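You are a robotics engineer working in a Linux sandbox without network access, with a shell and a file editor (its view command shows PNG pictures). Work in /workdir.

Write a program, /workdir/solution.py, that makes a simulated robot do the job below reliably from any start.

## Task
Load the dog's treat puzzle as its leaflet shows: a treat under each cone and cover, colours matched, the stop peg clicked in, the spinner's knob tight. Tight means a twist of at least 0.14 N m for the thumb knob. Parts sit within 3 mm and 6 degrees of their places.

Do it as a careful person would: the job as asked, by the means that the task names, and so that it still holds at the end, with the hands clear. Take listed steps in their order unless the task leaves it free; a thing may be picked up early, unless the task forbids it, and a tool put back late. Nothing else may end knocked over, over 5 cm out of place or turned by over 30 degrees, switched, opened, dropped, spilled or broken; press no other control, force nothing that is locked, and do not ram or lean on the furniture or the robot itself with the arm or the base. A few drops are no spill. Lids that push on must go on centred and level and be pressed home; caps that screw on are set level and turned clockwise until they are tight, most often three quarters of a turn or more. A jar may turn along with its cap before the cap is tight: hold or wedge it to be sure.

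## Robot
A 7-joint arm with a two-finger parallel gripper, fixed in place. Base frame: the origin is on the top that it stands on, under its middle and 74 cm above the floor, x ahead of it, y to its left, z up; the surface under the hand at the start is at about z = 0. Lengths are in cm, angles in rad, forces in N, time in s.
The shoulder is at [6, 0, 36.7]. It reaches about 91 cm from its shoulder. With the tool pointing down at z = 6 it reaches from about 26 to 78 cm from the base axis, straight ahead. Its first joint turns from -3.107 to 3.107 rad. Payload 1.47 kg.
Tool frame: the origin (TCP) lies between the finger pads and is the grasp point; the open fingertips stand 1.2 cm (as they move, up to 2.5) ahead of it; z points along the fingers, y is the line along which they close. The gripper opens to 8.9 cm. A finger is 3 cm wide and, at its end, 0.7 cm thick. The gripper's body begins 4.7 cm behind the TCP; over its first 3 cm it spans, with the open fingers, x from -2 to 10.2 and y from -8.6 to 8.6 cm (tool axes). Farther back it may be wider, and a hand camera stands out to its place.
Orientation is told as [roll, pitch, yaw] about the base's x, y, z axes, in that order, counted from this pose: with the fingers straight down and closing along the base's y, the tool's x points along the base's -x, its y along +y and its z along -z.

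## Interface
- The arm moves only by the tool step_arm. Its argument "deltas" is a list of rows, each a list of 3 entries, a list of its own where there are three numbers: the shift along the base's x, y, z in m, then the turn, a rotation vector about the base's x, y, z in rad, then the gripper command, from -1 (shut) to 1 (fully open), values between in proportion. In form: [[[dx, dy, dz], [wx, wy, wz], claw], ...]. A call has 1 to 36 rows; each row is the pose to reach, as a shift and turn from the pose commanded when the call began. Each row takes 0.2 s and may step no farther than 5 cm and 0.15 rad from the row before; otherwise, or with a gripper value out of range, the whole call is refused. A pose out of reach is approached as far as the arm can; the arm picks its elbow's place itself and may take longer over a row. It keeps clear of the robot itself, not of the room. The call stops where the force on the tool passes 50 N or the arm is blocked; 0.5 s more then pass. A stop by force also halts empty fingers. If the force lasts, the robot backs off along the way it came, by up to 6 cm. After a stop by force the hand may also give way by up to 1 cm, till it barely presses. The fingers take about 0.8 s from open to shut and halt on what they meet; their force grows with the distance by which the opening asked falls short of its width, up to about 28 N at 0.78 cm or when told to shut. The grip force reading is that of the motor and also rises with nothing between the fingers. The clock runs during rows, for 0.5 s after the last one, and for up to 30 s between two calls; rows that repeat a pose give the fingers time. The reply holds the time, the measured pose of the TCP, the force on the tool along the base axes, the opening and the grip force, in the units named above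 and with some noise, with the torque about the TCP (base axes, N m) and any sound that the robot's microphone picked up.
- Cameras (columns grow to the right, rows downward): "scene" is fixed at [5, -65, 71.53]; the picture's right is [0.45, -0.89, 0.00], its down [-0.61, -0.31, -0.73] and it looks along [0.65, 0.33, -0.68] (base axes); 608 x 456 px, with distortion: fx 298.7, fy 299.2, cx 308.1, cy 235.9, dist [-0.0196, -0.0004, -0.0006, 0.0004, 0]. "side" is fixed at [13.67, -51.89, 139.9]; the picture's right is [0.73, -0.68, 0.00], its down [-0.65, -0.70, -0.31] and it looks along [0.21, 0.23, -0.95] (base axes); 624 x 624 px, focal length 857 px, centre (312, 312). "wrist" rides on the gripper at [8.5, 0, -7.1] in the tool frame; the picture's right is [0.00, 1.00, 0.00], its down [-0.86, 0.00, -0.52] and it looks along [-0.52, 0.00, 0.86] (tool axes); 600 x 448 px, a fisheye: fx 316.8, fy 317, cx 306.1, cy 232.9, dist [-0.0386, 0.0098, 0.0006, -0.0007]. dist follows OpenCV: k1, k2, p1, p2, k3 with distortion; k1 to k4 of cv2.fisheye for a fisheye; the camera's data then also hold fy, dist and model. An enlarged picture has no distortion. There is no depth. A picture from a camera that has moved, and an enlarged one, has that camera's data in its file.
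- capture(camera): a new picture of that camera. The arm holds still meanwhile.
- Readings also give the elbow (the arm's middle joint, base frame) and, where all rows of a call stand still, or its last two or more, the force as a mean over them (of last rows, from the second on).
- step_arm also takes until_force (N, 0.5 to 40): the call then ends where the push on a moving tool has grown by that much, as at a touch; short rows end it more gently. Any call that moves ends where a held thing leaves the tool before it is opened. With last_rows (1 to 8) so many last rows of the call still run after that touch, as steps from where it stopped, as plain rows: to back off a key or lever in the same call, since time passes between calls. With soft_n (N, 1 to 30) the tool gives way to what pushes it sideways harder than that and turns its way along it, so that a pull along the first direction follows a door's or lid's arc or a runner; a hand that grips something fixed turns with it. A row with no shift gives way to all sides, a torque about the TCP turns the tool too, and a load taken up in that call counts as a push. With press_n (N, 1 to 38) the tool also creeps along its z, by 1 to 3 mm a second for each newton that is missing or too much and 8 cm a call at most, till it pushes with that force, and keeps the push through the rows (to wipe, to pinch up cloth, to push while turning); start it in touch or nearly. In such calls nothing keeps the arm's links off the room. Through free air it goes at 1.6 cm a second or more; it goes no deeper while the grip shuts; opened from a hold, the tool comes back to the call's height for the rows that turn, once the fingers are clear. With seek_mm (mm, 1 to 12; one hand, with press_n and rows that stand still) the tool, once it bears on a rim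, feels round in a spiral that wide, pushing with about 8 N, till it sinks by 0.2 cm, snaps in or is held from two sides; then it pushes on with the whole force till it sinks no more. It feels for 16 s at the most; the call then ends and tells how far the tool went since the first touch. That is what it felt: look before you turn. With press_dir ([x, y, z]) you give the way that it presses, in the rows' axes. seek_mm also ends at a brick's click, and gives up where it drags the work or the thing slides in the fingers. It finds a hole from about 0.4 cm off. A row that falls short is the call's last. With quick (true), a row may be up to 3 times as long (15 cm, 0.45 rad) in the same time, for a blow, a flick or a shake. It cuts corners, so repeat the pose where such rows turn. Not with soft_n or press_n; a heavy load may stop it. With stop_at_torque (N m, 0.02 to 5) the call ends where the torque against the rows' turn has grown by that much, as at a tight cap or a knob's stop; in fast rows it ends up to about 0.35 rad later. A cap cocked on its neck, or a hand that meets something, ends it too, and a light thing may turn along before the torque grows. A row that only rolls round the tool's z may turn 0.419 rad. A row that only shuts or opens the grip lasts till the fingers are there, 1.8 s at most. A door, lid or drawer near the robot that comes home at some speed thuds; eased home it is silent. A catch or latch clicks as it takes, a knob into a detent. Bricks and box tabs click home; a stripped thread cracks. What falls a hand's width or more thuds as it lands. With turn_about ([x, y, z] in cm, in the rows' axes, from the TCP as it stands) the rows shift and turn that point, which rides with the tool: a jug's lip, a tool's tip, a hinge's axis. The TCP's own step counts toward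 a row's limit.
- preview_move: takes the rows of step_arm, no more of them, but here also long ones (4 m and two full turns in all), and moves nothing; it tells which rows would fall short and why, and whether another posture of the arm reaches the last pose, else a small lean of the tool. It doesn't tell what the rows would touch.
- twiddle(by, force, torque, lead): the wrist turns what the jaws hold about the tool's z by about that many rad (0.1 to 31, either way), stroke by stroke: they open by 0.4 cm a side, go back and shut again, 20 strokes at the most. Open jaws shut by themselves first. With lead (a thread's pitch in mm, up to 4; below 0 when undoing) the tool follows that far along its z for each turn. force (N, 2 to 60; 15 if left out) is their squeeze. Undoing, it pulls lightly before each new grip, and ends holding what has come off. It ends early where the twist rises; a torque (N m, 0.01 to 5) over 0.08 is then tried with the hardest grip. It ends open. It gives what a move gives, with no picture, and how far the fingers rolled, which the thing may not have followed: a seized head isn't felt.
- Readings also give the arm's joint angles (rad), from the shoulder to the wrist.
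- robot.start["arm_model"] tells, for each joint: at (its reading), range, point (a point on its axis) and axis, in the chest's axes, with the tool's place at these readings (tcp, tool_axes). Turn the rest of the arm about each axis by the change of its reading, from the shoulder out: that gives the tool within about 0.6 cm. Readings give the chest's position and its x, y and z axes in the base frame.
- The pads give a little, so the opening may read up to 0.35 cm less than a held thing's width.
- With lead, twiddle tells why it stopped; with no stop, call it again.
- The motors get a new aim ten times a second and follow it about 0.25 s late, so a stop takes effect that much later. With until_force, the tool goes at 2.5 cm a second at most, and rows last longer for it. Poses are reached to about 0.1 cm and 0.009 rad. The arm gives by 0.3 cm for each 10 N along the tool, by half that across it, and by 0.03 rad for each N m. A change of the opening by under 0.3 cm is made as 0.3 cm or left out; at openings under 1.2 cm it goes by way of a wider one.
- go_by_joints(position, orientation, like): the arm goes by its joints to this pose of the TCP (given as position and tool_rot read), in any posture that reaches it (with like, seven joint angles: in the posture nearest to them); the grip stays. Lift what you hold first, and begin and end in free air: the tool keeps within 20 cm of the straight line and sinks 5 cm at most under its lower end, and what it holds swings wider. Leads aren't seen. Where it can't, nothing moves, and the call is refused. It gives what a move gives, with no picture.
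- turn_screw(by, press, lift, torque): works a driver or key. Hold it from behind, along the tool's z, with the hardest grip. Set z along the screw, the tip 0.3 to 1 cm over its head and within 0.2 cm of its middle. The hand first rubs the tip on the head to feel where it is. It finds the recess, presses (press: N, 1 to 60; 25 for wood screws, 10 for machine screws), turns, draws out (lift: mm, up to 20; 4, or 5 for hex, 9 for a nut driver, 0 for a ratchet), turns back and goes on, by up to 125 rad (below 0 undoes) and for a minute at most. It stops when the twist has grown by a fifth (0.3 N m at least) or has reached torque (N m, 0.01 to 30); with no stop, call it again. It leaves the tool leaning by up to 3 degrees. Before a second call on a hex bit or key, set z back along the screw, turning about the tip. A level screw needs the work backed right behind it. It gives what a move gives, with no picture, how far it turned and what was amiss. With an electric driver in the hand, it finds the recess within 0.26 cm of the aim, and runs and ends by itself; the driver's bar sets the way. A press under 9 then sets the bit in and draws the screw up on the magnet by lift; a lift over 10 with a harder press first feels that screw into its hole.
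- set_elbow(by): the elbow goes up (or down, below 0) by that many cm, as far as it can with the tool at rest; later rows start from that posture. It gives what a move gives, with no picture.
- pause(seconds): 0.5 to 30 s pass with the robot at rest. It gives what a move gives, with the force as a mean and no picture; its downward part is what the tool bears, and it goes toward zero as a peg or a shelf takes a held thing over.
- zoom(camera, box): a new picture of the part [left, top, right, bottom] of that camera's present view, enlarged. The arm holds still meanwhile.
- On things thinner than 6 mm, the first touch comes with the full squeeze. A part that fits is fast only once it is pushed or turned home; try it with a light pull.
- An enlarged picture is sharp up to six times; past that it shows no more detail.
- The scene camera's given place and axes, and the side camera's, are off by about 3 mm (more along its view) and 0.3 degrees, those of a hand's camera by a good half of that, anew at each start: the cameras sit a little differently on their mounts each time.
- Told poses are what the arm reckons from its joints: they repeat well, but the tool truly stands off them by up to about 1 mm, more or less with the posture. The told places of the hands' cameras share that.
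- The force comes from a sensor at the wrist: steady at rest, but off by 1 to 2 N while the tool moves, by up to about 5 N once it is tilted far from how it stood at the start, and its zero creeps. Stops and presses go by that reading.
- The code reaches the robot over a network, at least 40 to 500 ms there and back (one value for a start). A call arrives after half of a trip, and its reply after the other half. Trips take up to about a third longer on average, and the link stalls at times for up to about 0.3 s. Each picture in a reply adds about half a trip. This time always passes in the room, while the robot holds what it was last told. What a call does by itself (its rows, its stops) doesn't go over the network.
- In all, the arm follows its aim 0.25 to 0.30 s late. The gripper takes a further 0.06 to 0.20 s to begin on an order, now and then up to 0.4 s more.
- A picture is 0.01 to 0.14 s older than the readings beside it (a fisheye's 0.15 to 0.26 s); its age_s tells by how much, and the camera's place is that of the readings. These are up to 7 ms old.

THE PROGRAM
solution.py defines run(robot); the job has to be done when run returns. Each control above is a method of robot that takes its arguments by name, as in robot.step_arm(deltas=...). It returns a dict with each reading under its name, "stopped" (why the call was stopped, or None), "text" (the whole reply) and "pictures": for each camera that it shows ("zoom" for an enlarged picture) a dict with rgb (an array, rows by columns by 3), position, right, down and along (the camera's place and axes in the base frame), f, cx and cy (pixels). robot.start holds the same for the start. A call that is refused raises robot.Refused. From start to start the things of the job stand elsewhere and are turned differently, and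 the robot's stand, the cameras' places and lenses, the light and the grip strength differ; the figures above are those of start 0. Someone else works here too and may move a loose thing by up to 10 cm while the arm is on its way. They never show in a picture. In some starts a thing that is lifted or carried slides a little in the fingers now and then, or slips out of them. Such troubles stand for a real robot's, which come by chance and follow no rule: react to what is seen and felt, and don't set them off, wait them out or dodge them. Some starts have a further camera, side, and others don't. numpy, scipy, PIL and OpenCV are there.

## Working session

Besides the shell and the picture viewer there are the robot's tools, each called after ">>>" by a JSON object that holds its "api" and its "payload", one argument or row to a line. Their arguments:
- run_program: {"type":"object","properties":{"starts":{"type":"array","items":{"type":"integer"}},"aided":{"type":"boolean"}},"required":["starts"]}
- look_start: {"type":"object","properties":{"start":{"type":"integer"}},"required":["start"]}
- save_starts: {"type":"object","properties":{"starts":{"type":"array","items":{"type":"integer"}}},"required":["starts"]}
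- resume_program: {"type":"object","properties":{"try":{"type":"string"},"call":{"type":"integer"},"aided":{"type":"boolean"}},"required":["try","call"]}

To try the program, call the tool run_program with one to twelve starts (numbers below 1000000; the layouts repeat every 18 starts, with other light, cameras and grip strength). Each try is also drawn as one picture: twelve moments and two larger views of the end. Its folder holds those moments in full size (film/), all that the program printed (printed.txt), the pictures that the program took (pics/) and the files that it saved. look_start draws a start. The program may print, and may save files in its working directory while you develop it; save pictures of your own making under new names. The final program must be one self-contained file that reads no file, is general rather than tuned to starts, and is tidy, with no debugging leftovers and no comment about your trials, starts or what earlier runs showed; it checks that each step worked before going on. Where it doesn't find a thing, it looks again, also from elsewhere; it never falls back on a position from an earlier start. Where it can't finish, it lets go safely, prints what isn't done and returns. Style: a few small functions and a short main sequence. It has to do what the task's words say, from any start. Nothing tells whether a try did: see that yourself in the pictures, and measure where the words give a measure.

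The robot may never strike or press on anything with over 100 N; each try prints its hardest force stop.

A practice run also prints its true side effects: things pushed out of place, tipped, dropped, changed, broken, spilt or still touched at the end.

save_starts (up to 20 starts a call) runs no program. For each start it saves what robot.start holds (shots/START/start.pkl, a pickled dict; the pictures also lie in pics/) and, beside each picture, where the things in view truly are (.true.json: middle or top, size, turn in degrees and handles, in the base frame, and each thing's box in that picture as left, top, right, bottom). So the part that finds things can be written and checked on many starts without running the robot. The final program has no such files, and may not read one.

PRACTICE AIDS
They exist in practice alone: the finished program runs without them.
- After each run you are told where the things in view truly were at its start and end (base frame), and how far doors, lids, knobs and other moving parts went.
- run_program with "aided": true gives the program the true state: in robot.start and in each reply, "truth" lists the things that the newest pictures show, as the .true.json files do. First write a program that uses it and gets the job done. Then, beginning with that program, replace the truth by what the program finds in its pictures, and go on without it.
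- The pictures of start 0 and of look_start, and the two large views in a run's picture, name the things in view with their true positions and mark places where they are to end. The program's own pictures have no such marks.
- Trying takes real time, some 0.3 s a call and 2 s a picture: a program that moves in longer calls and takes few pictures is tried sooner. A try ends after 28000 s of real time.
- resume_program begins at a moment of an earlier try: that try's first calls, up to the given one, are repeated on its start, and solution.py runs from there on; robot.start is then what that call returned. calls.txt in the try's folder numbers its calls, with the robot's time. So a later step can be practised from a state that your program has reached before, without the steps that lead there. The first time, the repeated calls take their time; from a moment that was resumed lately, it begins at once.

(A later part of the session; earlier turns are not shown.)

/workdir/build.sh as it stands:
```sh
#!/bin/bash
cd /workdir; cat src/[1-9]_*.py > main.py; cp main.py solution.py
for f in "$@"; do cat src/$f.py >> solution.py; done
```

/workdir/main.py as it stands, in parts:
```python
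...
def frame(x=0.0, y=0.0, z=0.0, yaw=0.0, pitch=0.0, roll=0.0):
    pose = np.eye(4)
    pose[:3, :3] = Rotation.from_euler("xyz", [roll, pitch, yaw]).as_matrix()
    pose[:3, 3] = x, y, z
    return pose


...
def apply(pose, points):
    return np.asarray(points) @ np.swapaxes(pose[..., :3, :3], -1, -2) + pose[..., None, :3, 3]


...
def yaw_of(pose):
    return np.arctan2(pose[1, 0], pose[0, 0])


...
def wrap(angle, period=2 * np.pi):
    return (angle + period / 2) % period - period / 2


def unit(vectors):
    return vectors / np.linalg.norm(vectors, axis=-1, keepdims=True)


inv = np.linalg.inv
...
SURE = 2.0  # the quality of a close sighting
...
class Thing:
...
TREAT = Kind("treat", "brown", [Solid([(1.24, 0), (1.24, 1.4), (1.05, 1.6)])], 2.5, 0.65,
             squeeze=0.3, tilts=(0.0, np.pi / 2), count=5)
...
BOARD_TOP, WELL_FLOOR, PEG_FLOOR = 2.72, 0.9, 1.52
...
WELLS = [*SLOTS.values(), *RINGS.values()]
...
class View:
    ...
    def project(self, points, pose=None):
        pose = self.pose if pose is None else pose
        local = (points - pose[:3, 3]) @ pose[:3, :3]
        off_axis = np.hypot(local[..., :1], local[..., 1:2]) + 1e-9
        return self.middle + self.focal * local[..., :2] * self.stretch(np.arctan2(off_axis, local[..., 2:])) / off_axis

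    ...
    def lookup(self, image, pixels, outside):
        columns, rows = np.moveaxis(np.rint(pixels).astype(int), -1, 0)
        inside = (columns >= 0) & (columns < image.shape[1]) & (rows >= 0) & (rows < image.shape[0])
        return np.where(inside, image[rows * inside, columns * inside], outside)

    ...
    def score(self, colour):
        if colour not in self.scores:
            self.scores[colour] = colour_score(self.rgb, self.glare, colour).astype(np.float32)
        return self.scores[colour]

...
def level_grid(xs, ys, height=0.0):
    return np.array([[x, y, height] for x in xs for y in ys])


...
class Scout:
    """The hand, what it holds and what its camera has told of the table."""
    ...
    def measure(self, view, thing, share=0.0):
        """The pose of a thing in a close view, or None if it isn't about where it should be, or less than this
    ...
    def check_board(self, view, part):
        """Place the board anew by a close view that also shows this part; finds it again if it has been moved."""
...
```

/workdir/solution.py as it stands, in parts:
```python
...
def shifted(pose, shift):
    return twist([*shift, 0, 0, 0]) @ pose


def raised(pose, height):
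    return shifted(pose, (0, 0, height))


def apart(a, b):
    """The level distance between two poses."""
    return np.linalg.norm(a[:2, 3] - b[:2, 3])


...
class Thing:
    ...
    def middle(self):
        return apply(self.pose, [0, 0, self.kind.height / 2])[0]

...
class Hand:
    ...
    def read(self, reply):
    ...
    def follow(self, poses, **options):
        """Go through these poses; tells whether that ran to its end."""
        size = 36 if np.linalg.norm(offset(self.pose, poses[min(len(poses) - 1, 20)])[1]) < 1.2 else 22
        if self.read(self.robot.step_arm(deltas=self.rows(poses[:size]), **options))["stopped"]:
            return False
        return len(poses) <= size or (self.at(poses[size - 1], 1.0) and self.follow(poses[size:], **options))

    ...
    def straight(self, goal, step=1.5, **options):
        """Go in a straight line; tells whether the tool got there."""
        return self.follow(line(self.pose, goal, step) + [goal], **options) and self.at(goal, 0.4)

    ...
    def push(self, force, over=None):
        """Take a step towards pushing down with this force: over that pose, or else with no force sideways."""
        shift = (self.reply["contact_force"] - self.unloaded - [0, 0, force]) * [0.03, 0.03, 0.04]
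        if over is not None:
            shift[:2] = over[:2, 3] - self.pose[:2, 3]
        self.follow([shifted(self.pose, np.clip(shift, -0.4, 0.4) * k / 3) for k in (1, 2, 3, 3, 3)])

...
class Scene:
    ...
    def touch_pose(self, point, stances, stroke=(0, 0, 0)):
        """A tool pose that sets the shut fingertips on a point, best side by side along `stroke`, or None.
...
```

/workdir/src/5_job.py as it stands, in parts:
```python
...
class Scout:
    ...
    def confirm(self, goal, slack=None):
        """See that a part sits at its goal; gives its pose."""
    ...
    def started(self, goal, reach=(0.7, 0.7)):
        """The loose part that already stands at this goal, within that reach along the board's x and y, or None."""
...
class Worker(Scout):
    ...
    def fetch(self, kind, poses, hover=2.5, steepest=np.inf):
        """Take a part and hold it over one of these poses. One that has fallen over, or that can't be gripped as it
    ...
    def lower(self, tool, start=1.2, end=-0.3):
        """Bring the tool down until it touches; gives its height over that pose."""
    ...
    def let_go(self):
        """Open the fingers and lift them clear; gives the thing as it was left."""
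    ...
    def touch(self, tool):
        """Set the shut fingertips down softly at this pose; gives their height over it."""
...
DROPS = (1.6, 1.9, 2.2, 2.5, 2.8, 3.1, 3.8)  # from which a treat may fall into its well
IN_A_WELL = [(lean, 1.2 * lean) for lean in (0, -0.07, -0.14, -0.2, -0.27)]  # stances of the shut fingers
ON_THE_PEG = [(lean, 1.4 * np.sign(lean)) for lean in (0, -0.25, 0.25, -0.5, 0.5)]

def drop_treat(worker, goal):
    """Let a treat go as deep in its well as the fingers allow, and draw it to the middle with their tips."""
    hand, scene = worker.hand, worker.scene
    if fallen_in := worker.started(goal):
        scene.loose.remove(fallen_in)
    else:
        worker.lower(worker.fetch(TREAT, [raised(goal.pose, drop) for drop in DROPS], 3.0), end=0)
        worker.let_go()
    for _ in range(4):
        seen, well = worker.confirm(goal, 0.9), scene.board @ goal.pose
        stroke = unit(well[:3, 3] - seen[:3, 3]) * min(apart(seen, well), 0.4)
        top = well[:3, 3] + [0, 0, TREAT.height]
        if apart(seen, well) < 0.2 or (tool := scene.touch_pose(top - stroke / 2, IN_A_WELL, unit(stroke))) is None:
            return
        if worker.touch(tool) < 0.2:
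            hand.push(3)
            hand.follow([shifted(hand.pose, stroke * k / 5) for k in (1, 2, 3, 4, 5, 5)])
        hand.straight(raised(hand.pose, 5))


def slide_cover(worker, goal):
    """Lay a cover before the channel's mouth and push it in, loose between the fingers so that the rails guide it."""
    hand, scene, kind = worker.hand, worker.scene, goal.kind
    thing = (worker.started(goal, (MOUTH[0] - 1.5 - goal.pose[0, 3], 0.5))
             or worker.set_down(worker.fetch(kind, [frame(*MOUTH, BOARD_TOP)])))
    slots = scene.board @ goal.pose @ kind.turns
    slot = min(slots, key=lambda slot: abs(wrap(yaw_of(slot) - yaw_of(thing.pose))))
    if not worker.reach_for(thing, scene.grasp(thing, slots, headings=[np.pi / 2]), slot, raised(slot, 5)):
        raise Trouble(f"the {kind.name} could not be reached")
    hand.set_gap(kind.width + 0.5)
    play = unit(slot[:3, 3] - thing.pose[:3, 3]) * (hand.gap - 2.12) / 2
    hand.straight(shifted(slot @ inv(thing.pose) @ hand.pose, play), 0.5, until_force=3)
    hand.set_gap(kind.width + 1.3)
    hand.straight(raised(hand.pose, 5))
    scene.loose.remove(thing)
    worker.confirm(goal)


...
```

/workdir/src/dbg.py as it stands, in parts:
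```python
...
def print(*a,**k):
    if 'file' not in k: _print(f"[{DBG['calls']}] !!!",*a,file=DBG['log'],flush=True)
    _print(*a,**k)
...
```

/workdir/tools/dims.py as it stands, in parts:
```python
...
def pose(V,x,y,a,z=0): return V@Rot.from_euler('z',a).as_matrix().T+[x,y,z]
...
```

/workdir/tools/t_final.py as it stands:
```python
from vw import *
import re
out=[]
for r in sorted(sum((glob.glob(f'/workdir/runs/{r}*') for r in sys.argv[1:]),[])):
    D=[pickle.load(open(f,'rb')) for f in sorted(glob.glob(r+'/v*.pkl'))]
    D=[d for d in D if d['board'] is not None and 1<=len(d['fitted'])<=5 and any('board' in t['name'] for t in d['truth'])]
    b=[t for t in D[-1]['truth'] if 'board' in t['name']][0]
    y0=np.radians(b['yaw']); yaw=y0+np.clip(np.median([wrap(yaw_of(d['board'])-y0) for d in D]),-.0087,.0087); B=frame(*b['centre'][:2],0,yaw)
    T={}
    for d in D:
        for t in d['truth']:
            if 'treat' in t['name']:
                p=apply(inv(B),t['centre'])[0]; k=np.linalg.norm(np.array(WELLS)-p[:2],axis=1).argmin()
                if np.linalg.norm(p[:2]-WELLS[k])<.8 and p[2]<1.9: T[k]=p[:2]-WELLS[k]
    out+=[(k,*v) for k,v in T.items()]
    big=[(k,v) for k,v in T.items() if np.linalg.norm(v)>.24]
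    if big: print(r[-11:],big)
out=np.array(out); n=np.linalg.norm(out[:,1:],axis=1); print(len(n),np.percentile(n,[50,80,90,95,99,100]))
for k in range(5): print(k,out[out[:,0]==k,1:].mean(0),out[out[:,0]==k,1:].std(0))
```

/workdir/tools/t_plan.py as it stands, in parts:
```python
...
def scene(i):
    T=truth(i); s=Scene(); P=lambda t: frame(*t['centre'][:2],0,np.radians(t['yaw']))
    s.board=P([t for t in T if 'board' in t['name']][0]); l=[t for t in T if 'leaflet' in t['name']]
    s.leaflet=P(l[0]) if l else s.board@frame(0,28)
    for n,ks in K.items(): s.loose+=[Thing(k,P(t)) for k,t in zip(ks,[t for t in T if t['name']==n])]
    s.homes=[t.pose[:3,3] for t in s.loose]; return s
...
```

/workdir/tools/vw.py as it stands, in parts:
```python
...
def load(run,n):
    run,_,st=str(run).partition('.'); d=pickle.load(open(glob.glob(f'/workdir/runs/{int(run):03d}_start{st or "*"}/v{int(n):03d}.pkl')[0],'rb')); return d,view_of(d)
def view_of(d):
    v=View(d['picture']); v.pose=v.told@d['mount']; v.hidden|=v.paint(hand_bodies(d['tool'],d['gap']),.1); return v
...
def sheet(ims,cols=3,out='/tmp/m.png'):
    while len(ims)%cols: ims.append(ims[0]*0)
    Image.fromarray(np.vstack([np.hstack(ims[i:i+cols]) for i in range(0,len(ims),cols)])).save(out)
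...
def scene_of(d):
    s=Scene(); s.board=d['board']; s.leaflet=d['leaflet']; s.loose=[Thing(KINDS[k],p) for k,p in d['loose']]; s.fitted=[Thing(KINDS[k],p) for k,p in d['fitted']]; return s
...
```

```bash
cd /workdir && export PYTHONPATH=tools:$PYTHONPATH && cat tools/vw.py | head -40; cat > tools/t_bias.py <<'E'
from vw import *
rows=[];ends={}
for r in sorted(sum((glob.glob(f'/workdir/runs/{r}*') for r in sys.argv[1:]),[])):
    D=[pickle.load(open(f,'rb')) for f in sorted(glob.glob(r+'/v*.pkl'))]
    D=[d for d in D if d['board'] is not None and any('board' in t['name'] for t in d['truth'])]
    for d in D:
        b=[t for t in d['truth'] if 'board' in t['name']][0]
        B=frame(*b['centre'][:2],0,np.radians(b['yaw']))
        e=inv(B)@d['board']
        if 1<=len(d['fitted'])<=5 and np.linalg.norm(e[:2,3])<.5: rows.append([*e[:2,3],yaw_of(e)])
    d=D[-1]; b=[t for t in d['truth'] if 'board' in t['name']][0]
    B=frame(*b['centre'][:2],0,yaw_of(d['board']))
    seen={}
    for dd in D[-9:]:
        for t in dd['truth']: seen[t['name']]=t
    for n,t in seen.items(): ends.setdefault(n,[]).append(apply(inv(B),t['centre'])[0])
rows=np.array(rows); print(len(rows),rows.mean(0),rows.std(0))
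print(b)
for n,v in ends.items(): print(n,len(v),np.median(v,0).round(3),np.std(v,0).round(3))
E
python3 tools/t_bias.py 046 047 048
```

```text
"""vw.py run call[:half]...: crop round the grip, with the true outlines"""
import sys,pickle,glob; sys.path[:0]=['/workdir','/workdir/tools']
from main import *; from PIL import Image
NAME={'treat':'liver treat','cover':'sliding cover','peg':'stop peg','cone':'wooden cone','spinner':'bone spinner','knob':'thumb knob'}
def load(run,n):
    run,_,st=str(run).partition('.'); d=pickle.load(open(glob.glob(f'/workdir/runs/{int(run):03d}_start{st or "*"}/v{int(n):03d}.pkl')[0],'rb')); return d,view_of(d)
def view_of(d):
    v=View(d['picture']); v.pose=v.told@d['mount']; v.hidden|=v.paint(hand_bodies(d['tool'],d['gap']),.1); return v
def tpose(t): return frame(*t['centre'][:2],t['foot_top_z'][0],np.radians(t['yaw']))
def draw(d,v,half=110,size=440,at=(306,265),extra=(),truth=True):
    k=size/2/half; x0,y0=at[0]-half,at[1]-half
    M=np.array([[k,0,-k*x0+(k-1)/2],[0,k,-k*y0+(k-1)/2]]); im=cv2.warpAffine((255*(v.picture['rgb']/255)**.75).astype(np.uint8),M,(size,size),flags=cv2.INTER_CUBIC)
    def dots(px,c):
        for p in px@M[:,:2].T+M[:,2]:
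            if abs(p).max()<5000: cv2.circle(im,tuple(np.rint(p).astype(int)),0 if len(px)>300 else 1,c,-1)
    for c in cv2.findContours(v.hidden.astype(np.uint8),cv2.RETR_LIST,cv2.CHAIN_APPROX_NONE)[0]: dots(c[::3,0].astype(float),(0,200,255))
    items=list(extra)
    for t in (d['truth'] or []) if truth else []:
        for kd in KINDS:
            if NAME[kd.name.split()[-1]]==t['name']: items.append((kd.solids,tpose(t),(0,255,0))); break
    for solids,pose,c in items:
        if (pose[:3,3]-v.pose[:3,3])@v.pose[:3,2]>2: dots(v.project(apply(pose,outline(v,[s.points for s in solids],pose,.25)[0])),c)
    return im
def sheet(ims,cols=3,out='/tmp/m.png'):
    while len(ims)%cols: ims.append(ims[0]*0)
    Image.fromarray(np.vstack([np.hstack(ims[i:i+cols]) for i in range(0,len(ims),cols)])).save(out)
if __name__=='__main__':
    ims=[]
    for a in sys.argv[2:]:
        n,_,h=a.partition(':'); d,v=load(*n.split('/')) if '/' in n else load(sys.argv[1],n); im=draw(d,v,int(h or 110),400,(306,265) if int(h or 110)<200 else (300,224)); cv2.putText(im,n,(5,20),0,.6,(255,255,0),2); ims.append(im)
    sheet(ims,min(3,len(ims)))
def scene_of(d):
    s=Scene(); s.board=d['board']; s.leaflet=d['leaflet']; s.loose=[Thing(KINDS[k],p) for k,p in d['loose']]; s.fitted=[Thing(KINDS[k],p) for k,p in d['fitted']]; return s
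np.set_printoptions(precision=2,suppress=True,linewidth=170)
449 [-0.    0.01  0.  ] [0.09 0.08 0.01]
{'name': 'puzzle board', 'centre': [25.7, 20.8, 2.8], 'size': [32.0, 22.0, 5.6], 'yaw': -79.0, 'tilt': 0, 'foot_top_z': [0.0, 5.6]}
puzzle board 24 [0.  0.  2.8] [0. 0. 0.]
liver treat 24 [-11.35  -6.12   1.7 ] [3.82 5.39 0.  ]
wooden cone 24 [-7.01  1.24  5.3 ] [0.07 0.05 0.  ]
sliding cover 24 [-3.52 -6.2   4.4 ] [0.1  0.05 0.  ]
bone spinner 24 [8.52 4.48 3.5 ] [0.06 0.07 0.  ]
stop peg 24 [ 5.17 -6.2   3.1 ] [0.05 0.05 0.03]
thumb knob 24 [8.5  4.48 5.8 ] [0.05 0.06 0.  ]
puzzle leaflet 24 [-0.94 29.14 13.3 ] [9.78 3.27 0.  ]
```

```bash
cd /workdir && export PYTHONPATH=tools:$PYTHONPATH && python3 tools/t_tre.py 046 047 048; python3 tools/t_final.py 046 047 048; grep -n "confirm" src/dbg.py; cat src/dbg.py
```

```text
164 board frame [ 0.07 -0.03] [0.05 0.06] cam frame [-0.02  0.02] [0.07 0.08]
0 [ 0.07 -0.05] [0.05 0.07] [-0.02  0.03]
1 [ 0.08 -0.06] [0.05 0.05] [-0.05  0.  ]
2 [ 0.05 -0.03] [0.05 0.07] [-0.    0.02]
3 [ 0.08 -0.02] [0.04 0.05] [0.   0.03]
4 [ 0.06 -0.02] [0.04 0.06] [-0.01  0.04]
within run [0.04 0.05]
('046_start20', 30, np.int64(0), array([ 0.1 , -0.04]), array([-0.02,  0.13])) [ 0.12 -0.17] [-0.09  0.19] -1.0
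('046_start20', 74, np.int64(2), array([ 0.04, -0.14]), array([-0.11, -0.06])) [ 0.15 -0.08] [-0.12  0.12] -1.0
('046_start22', 63, np.int64(1), array([-0.48, -0.2 ]), array([-0.63, -0.08])) [ 0.15 -0.12] [-0.06  0.18] -1.0
('046_start23', 30, np.int64(0), array([0.21, 0.07]), array([0.03, 0.05])) [0.18 0.02] [ 0.18 -0.04] -1.0
('047_start28', 45, np.int64(1), array([-0.14, -0.24]), array([-0.21, -0.08])) [ 0.07 -0.16] [ 0.03 -0.17] -1.0
('047_start31', 49, np.int64(1), array([-0.09,  0.05]), array([-0.31,  0.07])) [ 0.22 -0.02] [-0.2  0.1] -1.0
('047_start34', 31, np.int64(0), array([ 0.04, -0.01]), array([-0.06,  0.13])) [ 0.1  -0.14] [-0.16  0.07] -1.0
('047_start34', 47, np.int64(1), array([-0.05, -0.1 ]), array([-0.2 ,  0.05])) [ 0.15 -0.15] [-0.21  0.02] -1.0
('047_start34', 133, np.int64(1), array([-0.08, -0.09]), array([-0.2 ,  0.05])) [ 0.12 -0.14] [-0.18  0.03] -1.0
('047_start35', 46, np.int64(0), array([ 0.01, -0.05]), array([-0.11,  0.09])) [ 0.12 -0.14] [-0.07  0.17] -1.0
046_start23 [(np.int64(4), array([-0.03,  0.3 ]))]
046_start24 [(np.int64(3), array([-0.21, -0.15]))]
047_start30 [(np.int64(0), array([0.04, 0.26])), (np.int64(3), array([-0.24,  0.  ]))]
047_start31 [(np.int64(1), array([-0.31,  0.07]))]
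048_start49 [(np.int64(3), array([-0.28,  0.09]))]
120 [0.11 0.16 0.2  0.22 0.3  0.32]
0 [-0.01  0.04] [0.08 0.08]
1 [-0.04  0.03] [0.1  0.08]
2 [-0.02  0.03] [0.08 0.09]
3 [-0.06 -0.  ] [0.09 0.09]
4 [0.01 0.02] [0.08 0.09]
79:_wrap(Worker,'confirm',lambda s,r,a,p:f'seen {(inv(s.scene.board@a[0].pose)@r)[:2,3]} '+_result(s,a[0]))


# ================================================================ development only
import functools, pickle, time, traceback
np.set_printoptions(precision=2, suppress=True, linewidth=200)
NAME={'treat':'liver treat','cover':'sliding cover','peg':'stop peg','cone':'wooden cone','spinner':'bone spinner','knob':'thumb knob'}
DBG=dict(n=0,calls=-1,W=None,T=None,log=open('log.txt','w'),q=open('q.txt','w'))
def log(*a): print(f"[{DBG['calls']}]",*a,file=DBG['log'],flush=True)
_print=print
def print(*a,**k):
    if 'file' not in k: _print(f"[{DBG['calls']}] !!!",*a,file=DBG['log'],flush=True)
    _print(*a,**k)
def _truth(name,pose):
    T=[t for t in (DBG['T'] or []) if t['name']==name]
    return min(T,key=lambda t:np.hypot(*(pose[:2,3]-t['centre'][:2])),default=None)
def _vs(kind,pose):
    t=_truth(NAME[kind.name.split()[-1]],pose)
    if t is None: return ''
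    c=apply(pose,[0,0,kind.height/2])[0]
    return f" err {c-t['centre']}"+(f" yaw {np.degrees(wrap(yaw_of(pose)-np.radians(t['yaw']),np.pi)):.1f}" if kind.symmetry==2 else '')+(f" TILT {t['tilt']}" if t['tilt']>1 else '')
def _board(pose):
    t=_truth('puzzle board',pose)
    return '' if t is None else f" err {pose[:2,3]-t['centre'][:2]} {np.degrees(wrap(yaw_of(pose)-np.radians(t['yaw']))):.1f}"
def _wrap(cls,name,after):
    if not hasattr(cls,name): return
    f=getattr(cls,name)
    @functools.wraps(f)
    def g(self,*a,**k):
        pre=self.load.pose.copy() if getattr(self,'load',None) else None
        DBG['fits']=[]
        try: r=f(self,*a,**k)
        except Trouble as e:
            if not getattr(e,'seen',0): log(f"{name} TROUBLE {e} {_fits()}")
            e.seen=1; raise
        m=after(self,r,a,pre)
        if m: log(f"{name}: {m}")
        return r
    setattr(cls,name,g)
_fit=fit
def fit(*a,**k):
    r=_fit(*a,**k); DBG.setdefault('fits',[]).append(r); return r
def _fits(): return ''.join(f'(n{r.hits} s{r.share:.2f} e{r.error:.3f})' for r in DBG.get('fits',[])[-3:])
_read=Hand.read
def _r(self,reply):
    DBG['calls']+=1
    extra=[l.split(';')[0] for l in reply['text'].split('\n') if l.split(':')[0] not in ('time','position','tool_rot','contact_force','moment','finger_gap','grasp_force','joint angles','elbow','chest position','chest axes','mean force','stops so far',"joints allow a turn about the tool's z of") and not l.startswith(('stops so far','hardest press')) and not reply.get('pictures')]
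    if extra: log("  >",' | '.join(extra).replace('the force on the tool changed by as much as was asked','touch')[:300],'F',reply['contact_force'],'M',reply['moment'],'gap',reply['finger_gap'])
    r=_read(self,reply); _print(DBG['calls'],reply['time'],*np.round(self.posture,2),*reply['joint angles'],*reply['elbow'],file=DBG['q'],flush=True); return r
Hand.read=_r
_view=Hand.view
def _v(self,reply):
    if reply is not self.robot.start: DBG['calls']+=1
    DBG['T']=reply.get('truth'); return _view(self,reply)
Hand.view=_v
_look=Hand.look
def _l(self):
    v=_look(self); W=DBG['W']; s=W.scene
    pickle.dump(dict(picture={k:x for k,x in v.picture.items()},tool=self.pose,gap=self.gap,mount=self.mount,truth=DBG['T'],board=s.board,leaflet=s.leaflet,
        loose=[(KINDS.index(t.kind),t.pose) for t in s.loose],fitted=[(KINDS.index(t.kind),t.pose) for t in s.fitted],load=W.load and (KINDS.index(W.load.kind),W.load.pose)),open(f"v{DBG['calls']:03d}.pkl",'wb'))
    return v
Hand.look=_l
_init=Worker.__init__
def _i(self,robot): DBG['W']=self; _init(self,robot)
Worker.__init__=_i
def _d(a,b):
    return f"{b[:3,3]-a[:3,3]} {np.degrees(Rotation.from_matrix(b[:3,:3]@a[:3,:3].T).as_rotvec())}"
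def _result(s,goal):
    t=_truth(NAME[goal.kind.name.split()[-1]],s.scene.board@goal.pose); b=_truth('puzzle board',s.scene.board)
    if t is None or b is None: return f'{goal.kind.name} no truth'
    B=frame(*b['centre'][:2],0,np.radians(b['yaw'])); d=apply(inv(B),t['centre'])[0]-goal.pose[:3,3]-[0,0,goal.kind.height/2]
    yaw=wrap(t['yaw']-b['yaw'],180)*(goal.kind.symmetry==2)
    return f"RESULT {goal.kind.name} {d} yaw {yaw:.0f} tilt {t['tilt']} t={s.hand.reply['time']}"+(' BAD' if np.linalg.norm(d)>.3 or abs(yaw)>4 or t['tilt']>4 else '')
_wrap(Worker,'survey',lambda s,r,a,p:f"mount {_d(np.eye(4),s.hand.mount)} board{_board(s.scene.board)} leaflet {s.scene.leaflet[:2,3]} {np.degrees(yaw_of(s.scene.leaflet)):.0f}\n"+'\n'.join(f"    {t.kind.name} {t.pose[:2,3]} {t.quality:.1f}{_vs(t.kind,t.pose)}" for t in s.scene.loose))
_wrap(Worker,'measure',lambda s,r,a,p:f"{a[1].kind.name} {'MISSING' if r is None else ''} {_fits()}{_vs(a[1].kind,a[1].pose if r is None else r)}")
_wrap(Worker,'check_board',lambda s,r,a,p:f"{r} {_fits()}{_board(s.scene.board)}")
_wrap(Worker,'touch',lambda s,r,a,p:f"{r:.2f} F {np.array(s.hand.reply['contact_force'])-s.hand.unloaded} psi {posture(a[0])[3]:.1f} lean {-np.degrees(posture(a[0])[4]):.0f}")
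_wrap(Worker,'grip',lambda s,r,a,p:f"{a[0].kind.name} {r} gap {s.hand.gap} f {s.hand.reply['grasp_force']} r{posture(a[1])[1]:.0f} psi {posture(a[1])[3]:.1f} lean {-np.degrees(posture(a[1])[4]):.0f} t={s.hand.reply['time']}")
_wrap(Worker,'lower',lambda s,r,a,p:f"{r:.2f} (tool z {a[0][2,3]:.1f})")
_wrap(Worker,'confirm',lambda s,r,a,p:f'seen {(inv(s.scene.board@a[0].pose)@r)[:2,3]} '+_result(s,a[0]))
_wrap(Worker,'inspect',lambda s,r,a,p:f"{a[0].name} at {a[1][:2]} {_fits()} known "+' ; '.join(f"{t.middle()} q{t.quality:.1f} tilt {np.degrees(tilt_of(t.pose)):.0f}{_vs(t.kind,t.pose)}" for t in s.scene.loose if t.kind is a[0])+f" truth {[(t['centre'],t['tilt']) for t in DBG['T'] or [] if t['name']==NAME[a[0].name.split()[-1]] and np.hypot(*(a[1][:2]-t['centre'][:2]))<15]}")
_wrap(Worker,'shove',lambda s,r,a,p:f'SHOVE {a[0].kind.name} {a[0].middle()} to {s.hand.pose[:3,3]}')
_wrap(Worker,'review',lambda s,r,a,p:f'REVIEW left {[g.kind.name for _,g in steps_left(s)][:3]}')
_wrap(Worker,'poke',lambda s,r,a,p:r and f'POKE from {a[0]} by {a[1]} ended {s.hand.pose[:2,3]-a[0][:2]}')
_wrap(Worker,'put_aside',lambda s,r,a,p:f'ASIDE {s.hand.posture}')
_wrap(Worker,'insert',lambda s,r,a,p:f'IN at {s.hand.pose[:3,3]-a[0][:3,3]}')
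_wrap(Hand,'push',lambda s,r,a,p:f"{a[0]:.0f} at {s.pose[:3,3]} F {s.reply['contact_force']}")
_wrap(Worker,'regroup',lambda s,r,a,p:f"unflip for {posture(a[0])} {'LOADED' if s.load else ''} q {s.hand.joints}")
_follow=Hand.follow
def _f(self,poses,**o):
    q0=self.joints; t0=self.reply['time']; q=trace(q0,[poses])[0]; r=_follow(self,poses,**o); m=leeway(q,np.array(poses)).min()
    if r and len(poses)>1 and 'press_n' not in o and (abs(q[-1]-self.joints).max()>.15 or m<.05): log(f'ODD joints: leeway {m:.2f} step {abs(np.diff(q,axis=0)).max():.2f} rows {len(poses)} took {self.reply["time"]-t0:.1f} r {self.posture[1]:.0f} from {q0} expected {q[-1]} got {self.joints}')
    return r
Hand.follow=_f
_run=run
def run(robot):
    t=time.process_time()
    try: _run(robot)
    except Exception: print(traceback.format_exc())
    log(f'cpu {time.process_time()-t:.0f}')
```

```bash
cd /workdir && export PYTHONPATH=tools:$PYTHONPATH && cat > tools/t_bias2.py <<'E'
from vw import *
rows=pickle.load(open('/tmp/tre.pkl','rb'))
out=[]
for r,n,k,seen,t,C in rows:
    d=pickle.load(open(glob.glob(f'/workdir/runs/*{r}/v{n:03d}.pkl')[0],'rb')); v=view_of(d)
    B=v.pose@inv(C)
    e=np.append(seen-t,0); w=B[:3,:3]@e
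    s=Scout.__new__(Scout); s.scene=scene_of(d)
    goal=Thing(TREAT,frame(*WELLS[k],WELL_FLOOR))
    s.check_board(v,Thing(TREAT,s.scene.board@goal.pose))
    p=s.measure(v,Thing(TREAT,s.scene.board@goal.pose,SURE))
    eb=(inv(B)@s.scene.board@goal.pose)[:2,3]-WELLS[k]; et=(inv(B)@p)[:2,3]-WELLS[k]-t
    out.append([*e[:2],*w[:2],np.degrees(yaw_of(B)),*eb,*et])
out=np.array(out); np.set_printoptions(precision=3)
print(out.mean(0),out.std(0))
for lo,hi in((-180,-110),(-110,-90),(-90,-70),(-70,0)):
    m=(out[:,4]>=lo)&(out[:,4]<hi); print(lo,hi,m.sum(),out[m].mean(0))
E
python3 tools/t_bias2.py
```

```text
[ 0.068 -0.034 -0.001 -0.034 -7.241 -0.012  0.021  0.056 -0.013] [ 0.048  0.063  0.062  0.083 97.663  0.091  0.077  0.093  0.072]
-180 -110 6 [   0.083   -0.022   -0.08    -0.031 -144.152   -0.003    0.146    0.078    0.123]
-110 -90 18 [  0.099  -0.006  -0.015  -0.098 -95.49   -0.042   0.001   0.056  -0.005]
-90 -70 26 [  0.074  -0.02   -0.007  -0.077 -82.038  -0.036   0.02    0.037  -0.   ]
-70 0 64 [  0.061  -0.034   0.017  -0.067 -46.659   0.049   0.017   0.109  -0.017]
```

```bash
cd /workdir && export PYTHONPATH=tools:$PYTHONPATH && cat > tools/t_bias3.py <<'E'
from vw import *
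rows=pickle.load(open('/tmp/tre.pkl','rb'))
ims=[]
for r,n,k,seen,t,C in rows[3::14][:8]:
    d=pickle.load(open(glob.glob(f'/workdir/runs/*{r}/v{n:03d}.pkl')[0],'rb')); v=view_of(d)
    B=v.pose@inv(C)
    g=np.linspace(-3,3,300); X,Y=np.meshgrid(g,-g)
    P=apply(B,np.stack([X+WELLS[k][0],Y+WELLS[k][1],0*X+2.4],-1).reshape(-1,3)); px=v.project(P).reshape(300,300,2).astype(np.float32)
    im=cv2.remap(v.picture['rgb'],px,None,cv2.INTER_CUBIC); sc=cv2.remap(v.score('brown'),px,None,cv2.INTER_CUBIC)
    sc=np.repeat(np.clip(sc*400,0,255).astype(np.uint8)[...,None],3,2)
    for i in (im,sc): cv2.circle(i,(int(150+t[0]*50),int(150-t[1]*50)),62,(0,255,0),1)
    cv2.putText(im,f'{(seen-t).round(2)}',(5,20),0,.6,(255,255,255),2)
    ims+=[im,sc]
sheet(ims,4)
E
python3 tools/t_bias3.py
```

```text
(no output)
```

View /tmp/m.png

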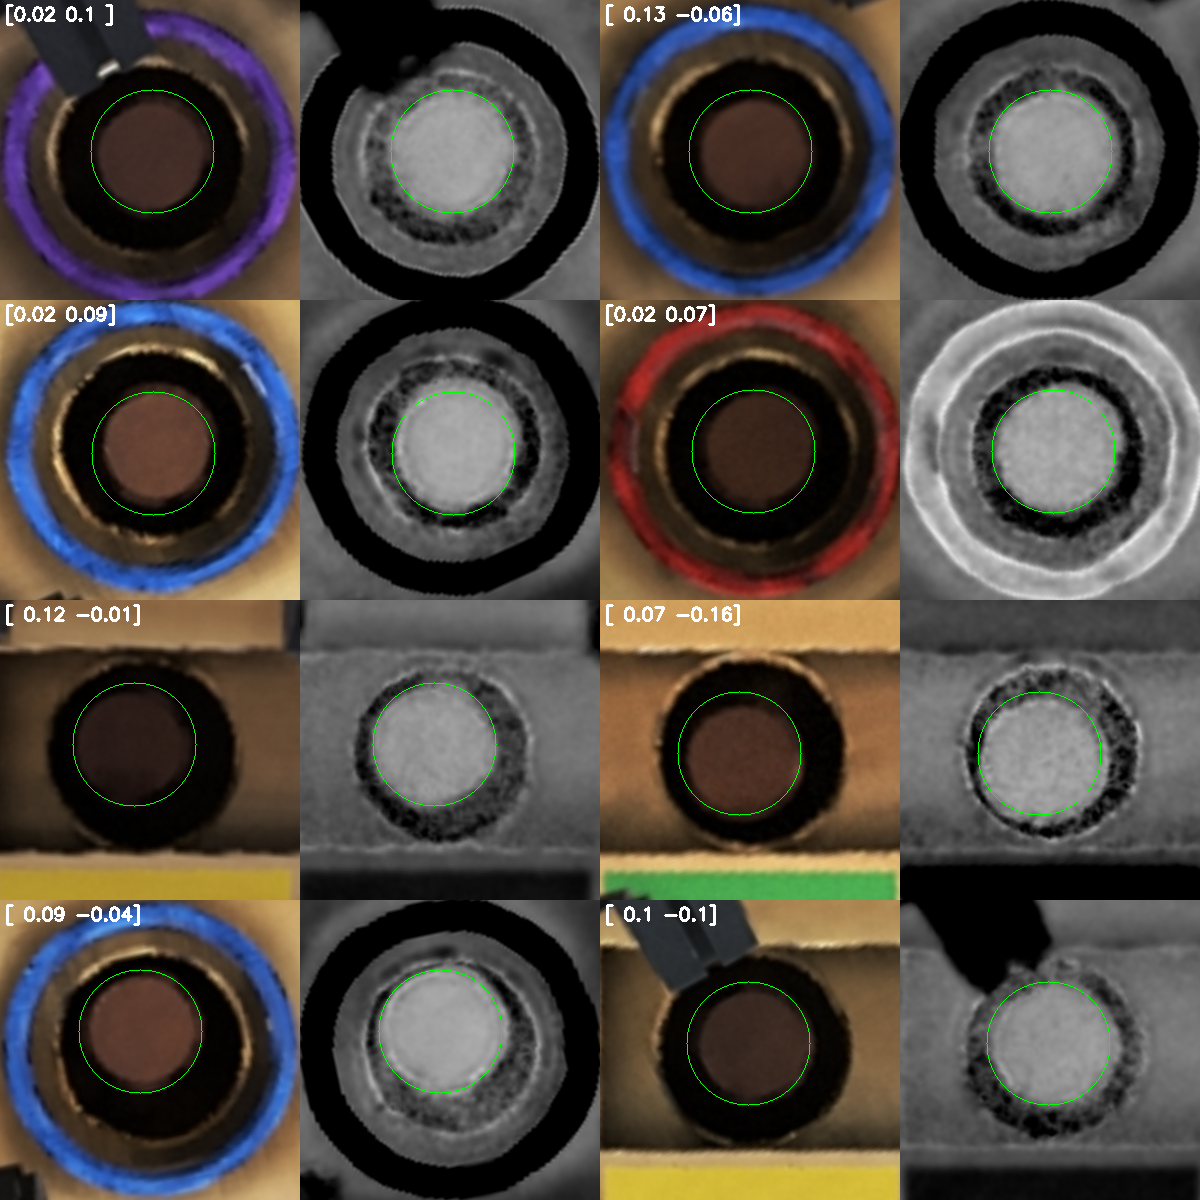

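```bash
cd /workdir && export PYTHONPATH=tools:$PYTHONPATH && cat > tools/t_bias4.py <<'E'
from vw import *
rows=pickle.load(open('/tmp/tre.pkl','rb'))
out=[]
for r,n,k,seen,t,C in rows:
    d=pickle.load(open(glob.glob(f'/workdir/runs/*{r}/v{n:03d}.pkl')[0],'rb')); v=view_of(d)
    B=v.pose@inv(C)
    T=min((x for x in d['truth'] if 'treat' in x['name']),key=lambda x:np.linalg.norm(apply(inv(B),x['centre'])[0][:2]-WELLS[k]))
    rel=wrap(np.radians(T['yaw'])-yaw_of(B)); e=np.append(seen-t,0)
    out.append([np.degrees(rel),*e[:2],*(frame(yaw=-rel)[:3,:3]@e)[:2],*T['size']])
out=np.array(out); np.set_printoptions(precision=3)
print(T); print(out.mean(0),out.std(0)); print(np.histogram(out[:,0],8,(-180,180))[0])
# the well's own rim against the board frames
E
python3 tools/t_bias4.py
```

```text
{'name': 'liver treat', 'centre': [30.3, 33.8, 1.7], 'size': [2.5, 2.5, 1.6], 'yaw': 18.0, 'tilt': 0, 'foot_top_z': [0.9, 2.5]}
[26.076  0.068 -0.034  0.007 -0.025  2.5    2.5    1.6  ] [89.923  0.048  0.063  0.072  0.079  0.     0.     0.   ]
[15 12  5 22 29 42 21 18]
```

```bash
cd /workdir && export PYTHONPATH=tools:$PYTHONPATH && cat > tools/t_bias5.py <<'E'
from vw import *
import main
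rows=pickle.load(open('/tmp/tre.pkl','rb'))
def variants(v):
    rgb=v.rgb; hue,sat,val=cv2.split(cv2.cvtColor(rgb,cv2.COLOR_RGB2HSV)); off=np.radians(hue-16); h=np.cos(off)-1.6*abs(np.sin(off))
    yield 'now',v.score('brown')
    yield 'v4',np.maximum(sat*val/(val+4)*h,0)
    yield 'v25',1.3*np.maximum(sat*val/(val+25)*h,0)
    yield 'v60',2*np.maximum(sat*val/(val+60)*h,0)
    yield 'r-g',np.maximum(rgb[...,0]-rgb[...,1],0)/50
    yield 'logr',0.3*np.log(rgb[...,0]+3)
    yield 'sqrt',0.1*np.sqrt(np.maximum(rgb[...,0]-rgb[...,1],0))
out={}
for r,n,k,seen,t,C in rows:
    d=pickle.load(open(glob.glob(f'/workdir/runs/*{r}/v{n:03d}.pkl')[0],'rb')); v=view_of(d)
    B=v.pose@inv(C)
    s=Scout.__new__(Scout); s.scene=scene_of(d)
    goal=Thing(TREAT,frame(*WELLS[k],WELL_FLOOR))
    s.check_board(v,Thing(TREAT,s.scene.board@goal.pose))
    for name,sc in list(variants(v)):
        v.scores['brown']=sc.astype(np.float32)
        p=s.measure(v,Thing(TREAT,s.scene.board@goal.pose,SURE))
        if p is not None: out.setdefault(name,[]).append((inv(s.scene.board@goal.pose)@p)[:2,3]-t)
np.set_printoptions(precision=3)
for n,e in out.items(): e=np.array(e); print(n,len(e),e.mean(0),e.std(0))
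E
python3 tools/t_bias5.py
```

```text
now 164 [ 0.068 -0.034] [0.047 0.062]
v4 154 [ 0.068 -0.033] [0.049 0.066]
v25 164 [ 0.066 -0.035] [0.047 0.061]
v60 164 [ 0.068 -0.036] [0.047 0.059]
r-g 164 [ 0.084 -0.046] [0.061 0.067]
logr 164 [ 0.081 -0.053] [0.05 0.06]
sqrt 164 [ 0.076 -0.05 ] [0.048 0.063]
```

```bash
cd /workdir && export PYTHONPATH=tools:$PYTHONPATH && cat > tools/t_bias6.py <<'E'
from vw import *
import main
rows=pickle.load(open('/tmp/tre.pkl','rb'))
out=[]
A=np.arange(36)*np.pi/18; R=np.column_stack([np.cos(A),np.sin(A),0*A])
for r,n,k,seen,t,C in rows:
    d=pickle.load(open(glob.glob(f'/workdir/runs/*{r}/v{n:03d}.pkl')[0],'rb')); v=view_of(d)
    B=v.pose@inv(C)
    s=Scout.__new__(Scout); s.scene=scene_of(d)
    goal=Thing(TREAT,frame(*WELLS[k],WELL_FLOOR))
    s.check_board(v,Thing(TREAT,s.scene.board@goal.pose))
    p=s.measure(v,Thing(TREAT,s.scene.board@goal.pose,SURE)); W=s.scene.board@goal.pose
    e=(inv(W)@p)[:2,3]-t; c=(inv(W)@p)[:3,3]
    row=[*e]
    for cen,rad,z in ((c,.8,1.6),(c,1.0,1.6),(c,1.15,1.5),(0*c,1.9,1.82)):
        px=v.project(apply(W,cen+rad*R+[0,0,z])); b=cv2.remap(v.rgb[...,0],px[None].astype(np.float32),None,cv2.INTER_LINEAR)[0]
        row+=[*((b/b.mean())@R/36)[:2]]
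    out.append(row)
out=np.array(out); np.set_printoptions(precision=3)
print(out.mean(0),out.std(0))
for j in range(2,10,2):
    f=out[:,j:j+2]; k=(f*out[:,:2]).sum()/(f*f).sum(); res=out[:,:2]-k*f; print(j,k,res.mean(0),res.std(0))
    f=unit(f); k=(f*out[:,:2]).sum()/(f*f).sum(); res=out[:,:2]-k*f; print(' unit',k,res.mean(0),res.std(0))
E
python3 tools/t_bias6.py
```

```text
[ 0.068 -0.034 -0.001  0.009 -0.037  0.03  -0.001  0.026 -0.13   0.205] [0.047 0.062 0.019 0.021 0.039 0.038 0.048 0.051 0.09  0.08 ]
2 -0.26849149095701896 [ 0.067 -0.032] [0.048 0.063]
 unit -0.012082637439280909 [ 0.067 -0.032] [0.048 0.063]
4 -0.9952757104787779 [ 0.031 -0.005] [0.052 0.055]
 unit -0.07055658063828063 [ 0.032 -0.006] [0.052 0.056]
6 -0.4429635848715233 [ 0.067 -0.023] [0.05  0.057]
 unit -0.0328394430231253 [ 0.068 -0.025] [0.049 0.057]
8 -0.226590275056283 [0.038 0.012] [0.051 0.063]
 unit -0.06138087186981264 [0.038 0.013] [0.051 0.062]
```

```bash
cd /workdir && export PYTHONPATH=tools:$PYTHONPATH && cat > tools/t_bias7.py <<'E'
from vw import *
import main
rows=pickle.load(open('/tmp/tre.pkl','rb'))
out={}
g=np.arange(-1.4,1.41,.04); G=level_grid(g,g,1.6); rad=np.linalg.norm(G[:,:2],axis=1)
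for r,n,k,seen,t,C in rows:
    d=pickle.load(open(glob.glob(f'/workdir/runs/*{r}/v{n:03d}.pkl')[0],'rb')); v=view_of(d)
    s=Scout.__new__(Scout); s.scene=scene_of(d)
    goal=Thing(TREAT,frame(*WELLS[k],WELL_FLOOR))
    s.check_board(v,Thing(TREAT,s.scene.board@goal.pose))
    p=s.measure(v,Thing(TREAT,s.scene.board@goal.pose,SURE)); W=s.scene.board@goal.pose
    P=apply(p,G); b=v.lookup(v.rgb[...,0],v.project(P),0); top=np.median(b[rad<.7])
    for f in (.3,.5,.7,.85):
        m=(b>f*top)&(rad<1.35)
        out.setdefault(f,[]).append([*(apply(inv(W),P[m].mean(0))[0][:2]-t),np.sqrt(m.sum()*.04**2/np.pi)])
np.set_printoptions(precision=3)
for n,e in out.items(): e=np.array(e); print(n,len(e),e.mean(0),e.std(0))
E
python3 tools/t_bias7.py
```

```text
0.3 164 [ 0.067 -0.028  1.18 ] [0.047 0.056 0.017]
0.5 164 [ 0.063 -0.025  1.113] [0.047 0.056 0.018]
0.7 164 [ 0.053 -0.019  1.051] [0.047 0.055 0.018]
0.85 164 [ 0.043 -0.01   0.992] [0.051 0.06  0.021]
```

```bash
cd /workdir && cat > tools/t_bias8.py <<'E'
import re,glob,numpy as np
np.set_printoptions(precision=3,suppress=True)
out={}
for f in sorted(glob.glob('/workdir/runs/04[678]_*/log.txt')):
    for l in open(f):
        m=re.match(r'\[(\d+)\] confirm: seen \[(.*?)\] RESULT (.*?) \[(.*?)\]',l)
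        if m:
            e=np.array(m[2].split(),float)-np.array(m[4].split(),float)[:2]
            if np.linalg.norm(e)<.45: out.setdefault(m[3],[]).append([*e,*np.array(m[2].split(),float),*np.array(m[4].split(),float)[:2]])
for n,e in out.items(): e=np.array(e); print(f'{n:14}',len(e),e.mean(0),e.std(0))
E
python3 tools/t_bias8.py
```

```text
treat          176 [ 0.073 -0.008  0.06  -0.015 -0.013 -0.006] [0.055 0.067 0.123 0.097 0.146 0.108]
yellow cover   61 [-0.028  0.037 -0.058 -0.    -0.03  -0.038] [0.047 0.071 0.082 0.001 0.078 0.071]
green cover    58 [ 0.002  0.022 -0.007  0.002 -0.009 -0.021] [0.07  0.05  0.102 0.004 0.101 0.051]
stop peg       58 [-0.038 -0.04  -0.029 -0.02   0.008  0.02 ] [0.072 0.089 0.054 0.066 0.054 0.046]
purple cone    55 [ 0.045 -0.063  0.02  -0.073 -0.025 -0.01 ] [0.071 0.068 0.047 0.045 0.062 0.059]
blue cone      54 [ 0.018  0.012  0.01  -0.001 -0.007 -0.013] [0.071 0.071 0.025 0.026 0.066 0.069]
red cone       53 [ 0.055  0.065  0.012  0.006 -0.043 -0.058] [0.085 0.093 0.03  0.048 0.075 0.074]
spinner        53 [ 0.041 -0.092  0.041 -0.069 -0.     0.023] [0.052 0.061 0.036 0.054 0.055 0.077]
thumb knob     49 [ 0.017 -0.063  0.009 -0.042 -0.008  0.021] [0.051 0.078 0.031 0.043 0.045 0.068]
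```

```bash
cd /workdir && export PYTHONPATH=tools:$PYTHONPATH && python3 - <<'E'
s=open('src/5_job.py').read()
a=s.index('def drop_treat'); b=s.index('def slide_cover')
s=s[:a]+'''def nudge_treat(worker, seen, well):
    """Draw a treat towards the middle of its well with the shut fingertips; tells whether there was room for that."""
    hand, stroke = worker.hand, unit(well[:3, 3] - seen[:3, 3]) * min(apart(seen, well), 0.4)
    tool = worker.scene.touch_pose(raised(well, TREAT.height)[:3, 3] - stroke / 2, IN_A_WELL, unit(stroke))
    if tool is not None:
        if worker.touch(tool) < 0.2:
            hand.push(3)
            hand.follow([shifted(hand.pose, stroke * k / 5) for k in (1, 2, 3, 4, 5, 5)])
        hand.straight(raised(hand.pose, 5))
    return tool is not None


def drop_treat(worker, goal):
    """Let a treat go as deep in its well as the fingers allow, and centre it there."""
    scene = worker.scene
    if fallen_in := worker.started(goal):
        scene.loose.remove(fallen_in)
    else:
        worker.lower(worker.fetch(TREAT, [raised(goal.pose, drop) for drop in DROPS], 3.0), end=0)
        worker.let_go()
    for nudges in range(5):
        seen, well = worker.confirm(goal, 0.9), scene.board @ goal.pose @ SEEMING
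        if apart(seen, well) < 0.17 or nudges == 4 or not nudge_treat(worker, seen, well):
            break
    if apart(seen, well) > 0.3:
        print("Not done: a treat lies in its well, but off the middle.")


'''+s[b:]
s=s.replace('''IN_A_WELL = [(lean''','''SEEMING = frame(0.06, -0.025)  # by which a treat seems shifted in a dark well, where only its lit side shows
IN_A_WELL = [(lean''')
open('src/5_job.py','w').write(s)
E
./build.sh dbg && python3 -c "import main" && python3 -m pyflakes solution.py 2>&1 | head
```

```text
python3.13: No module named pyflakes
```

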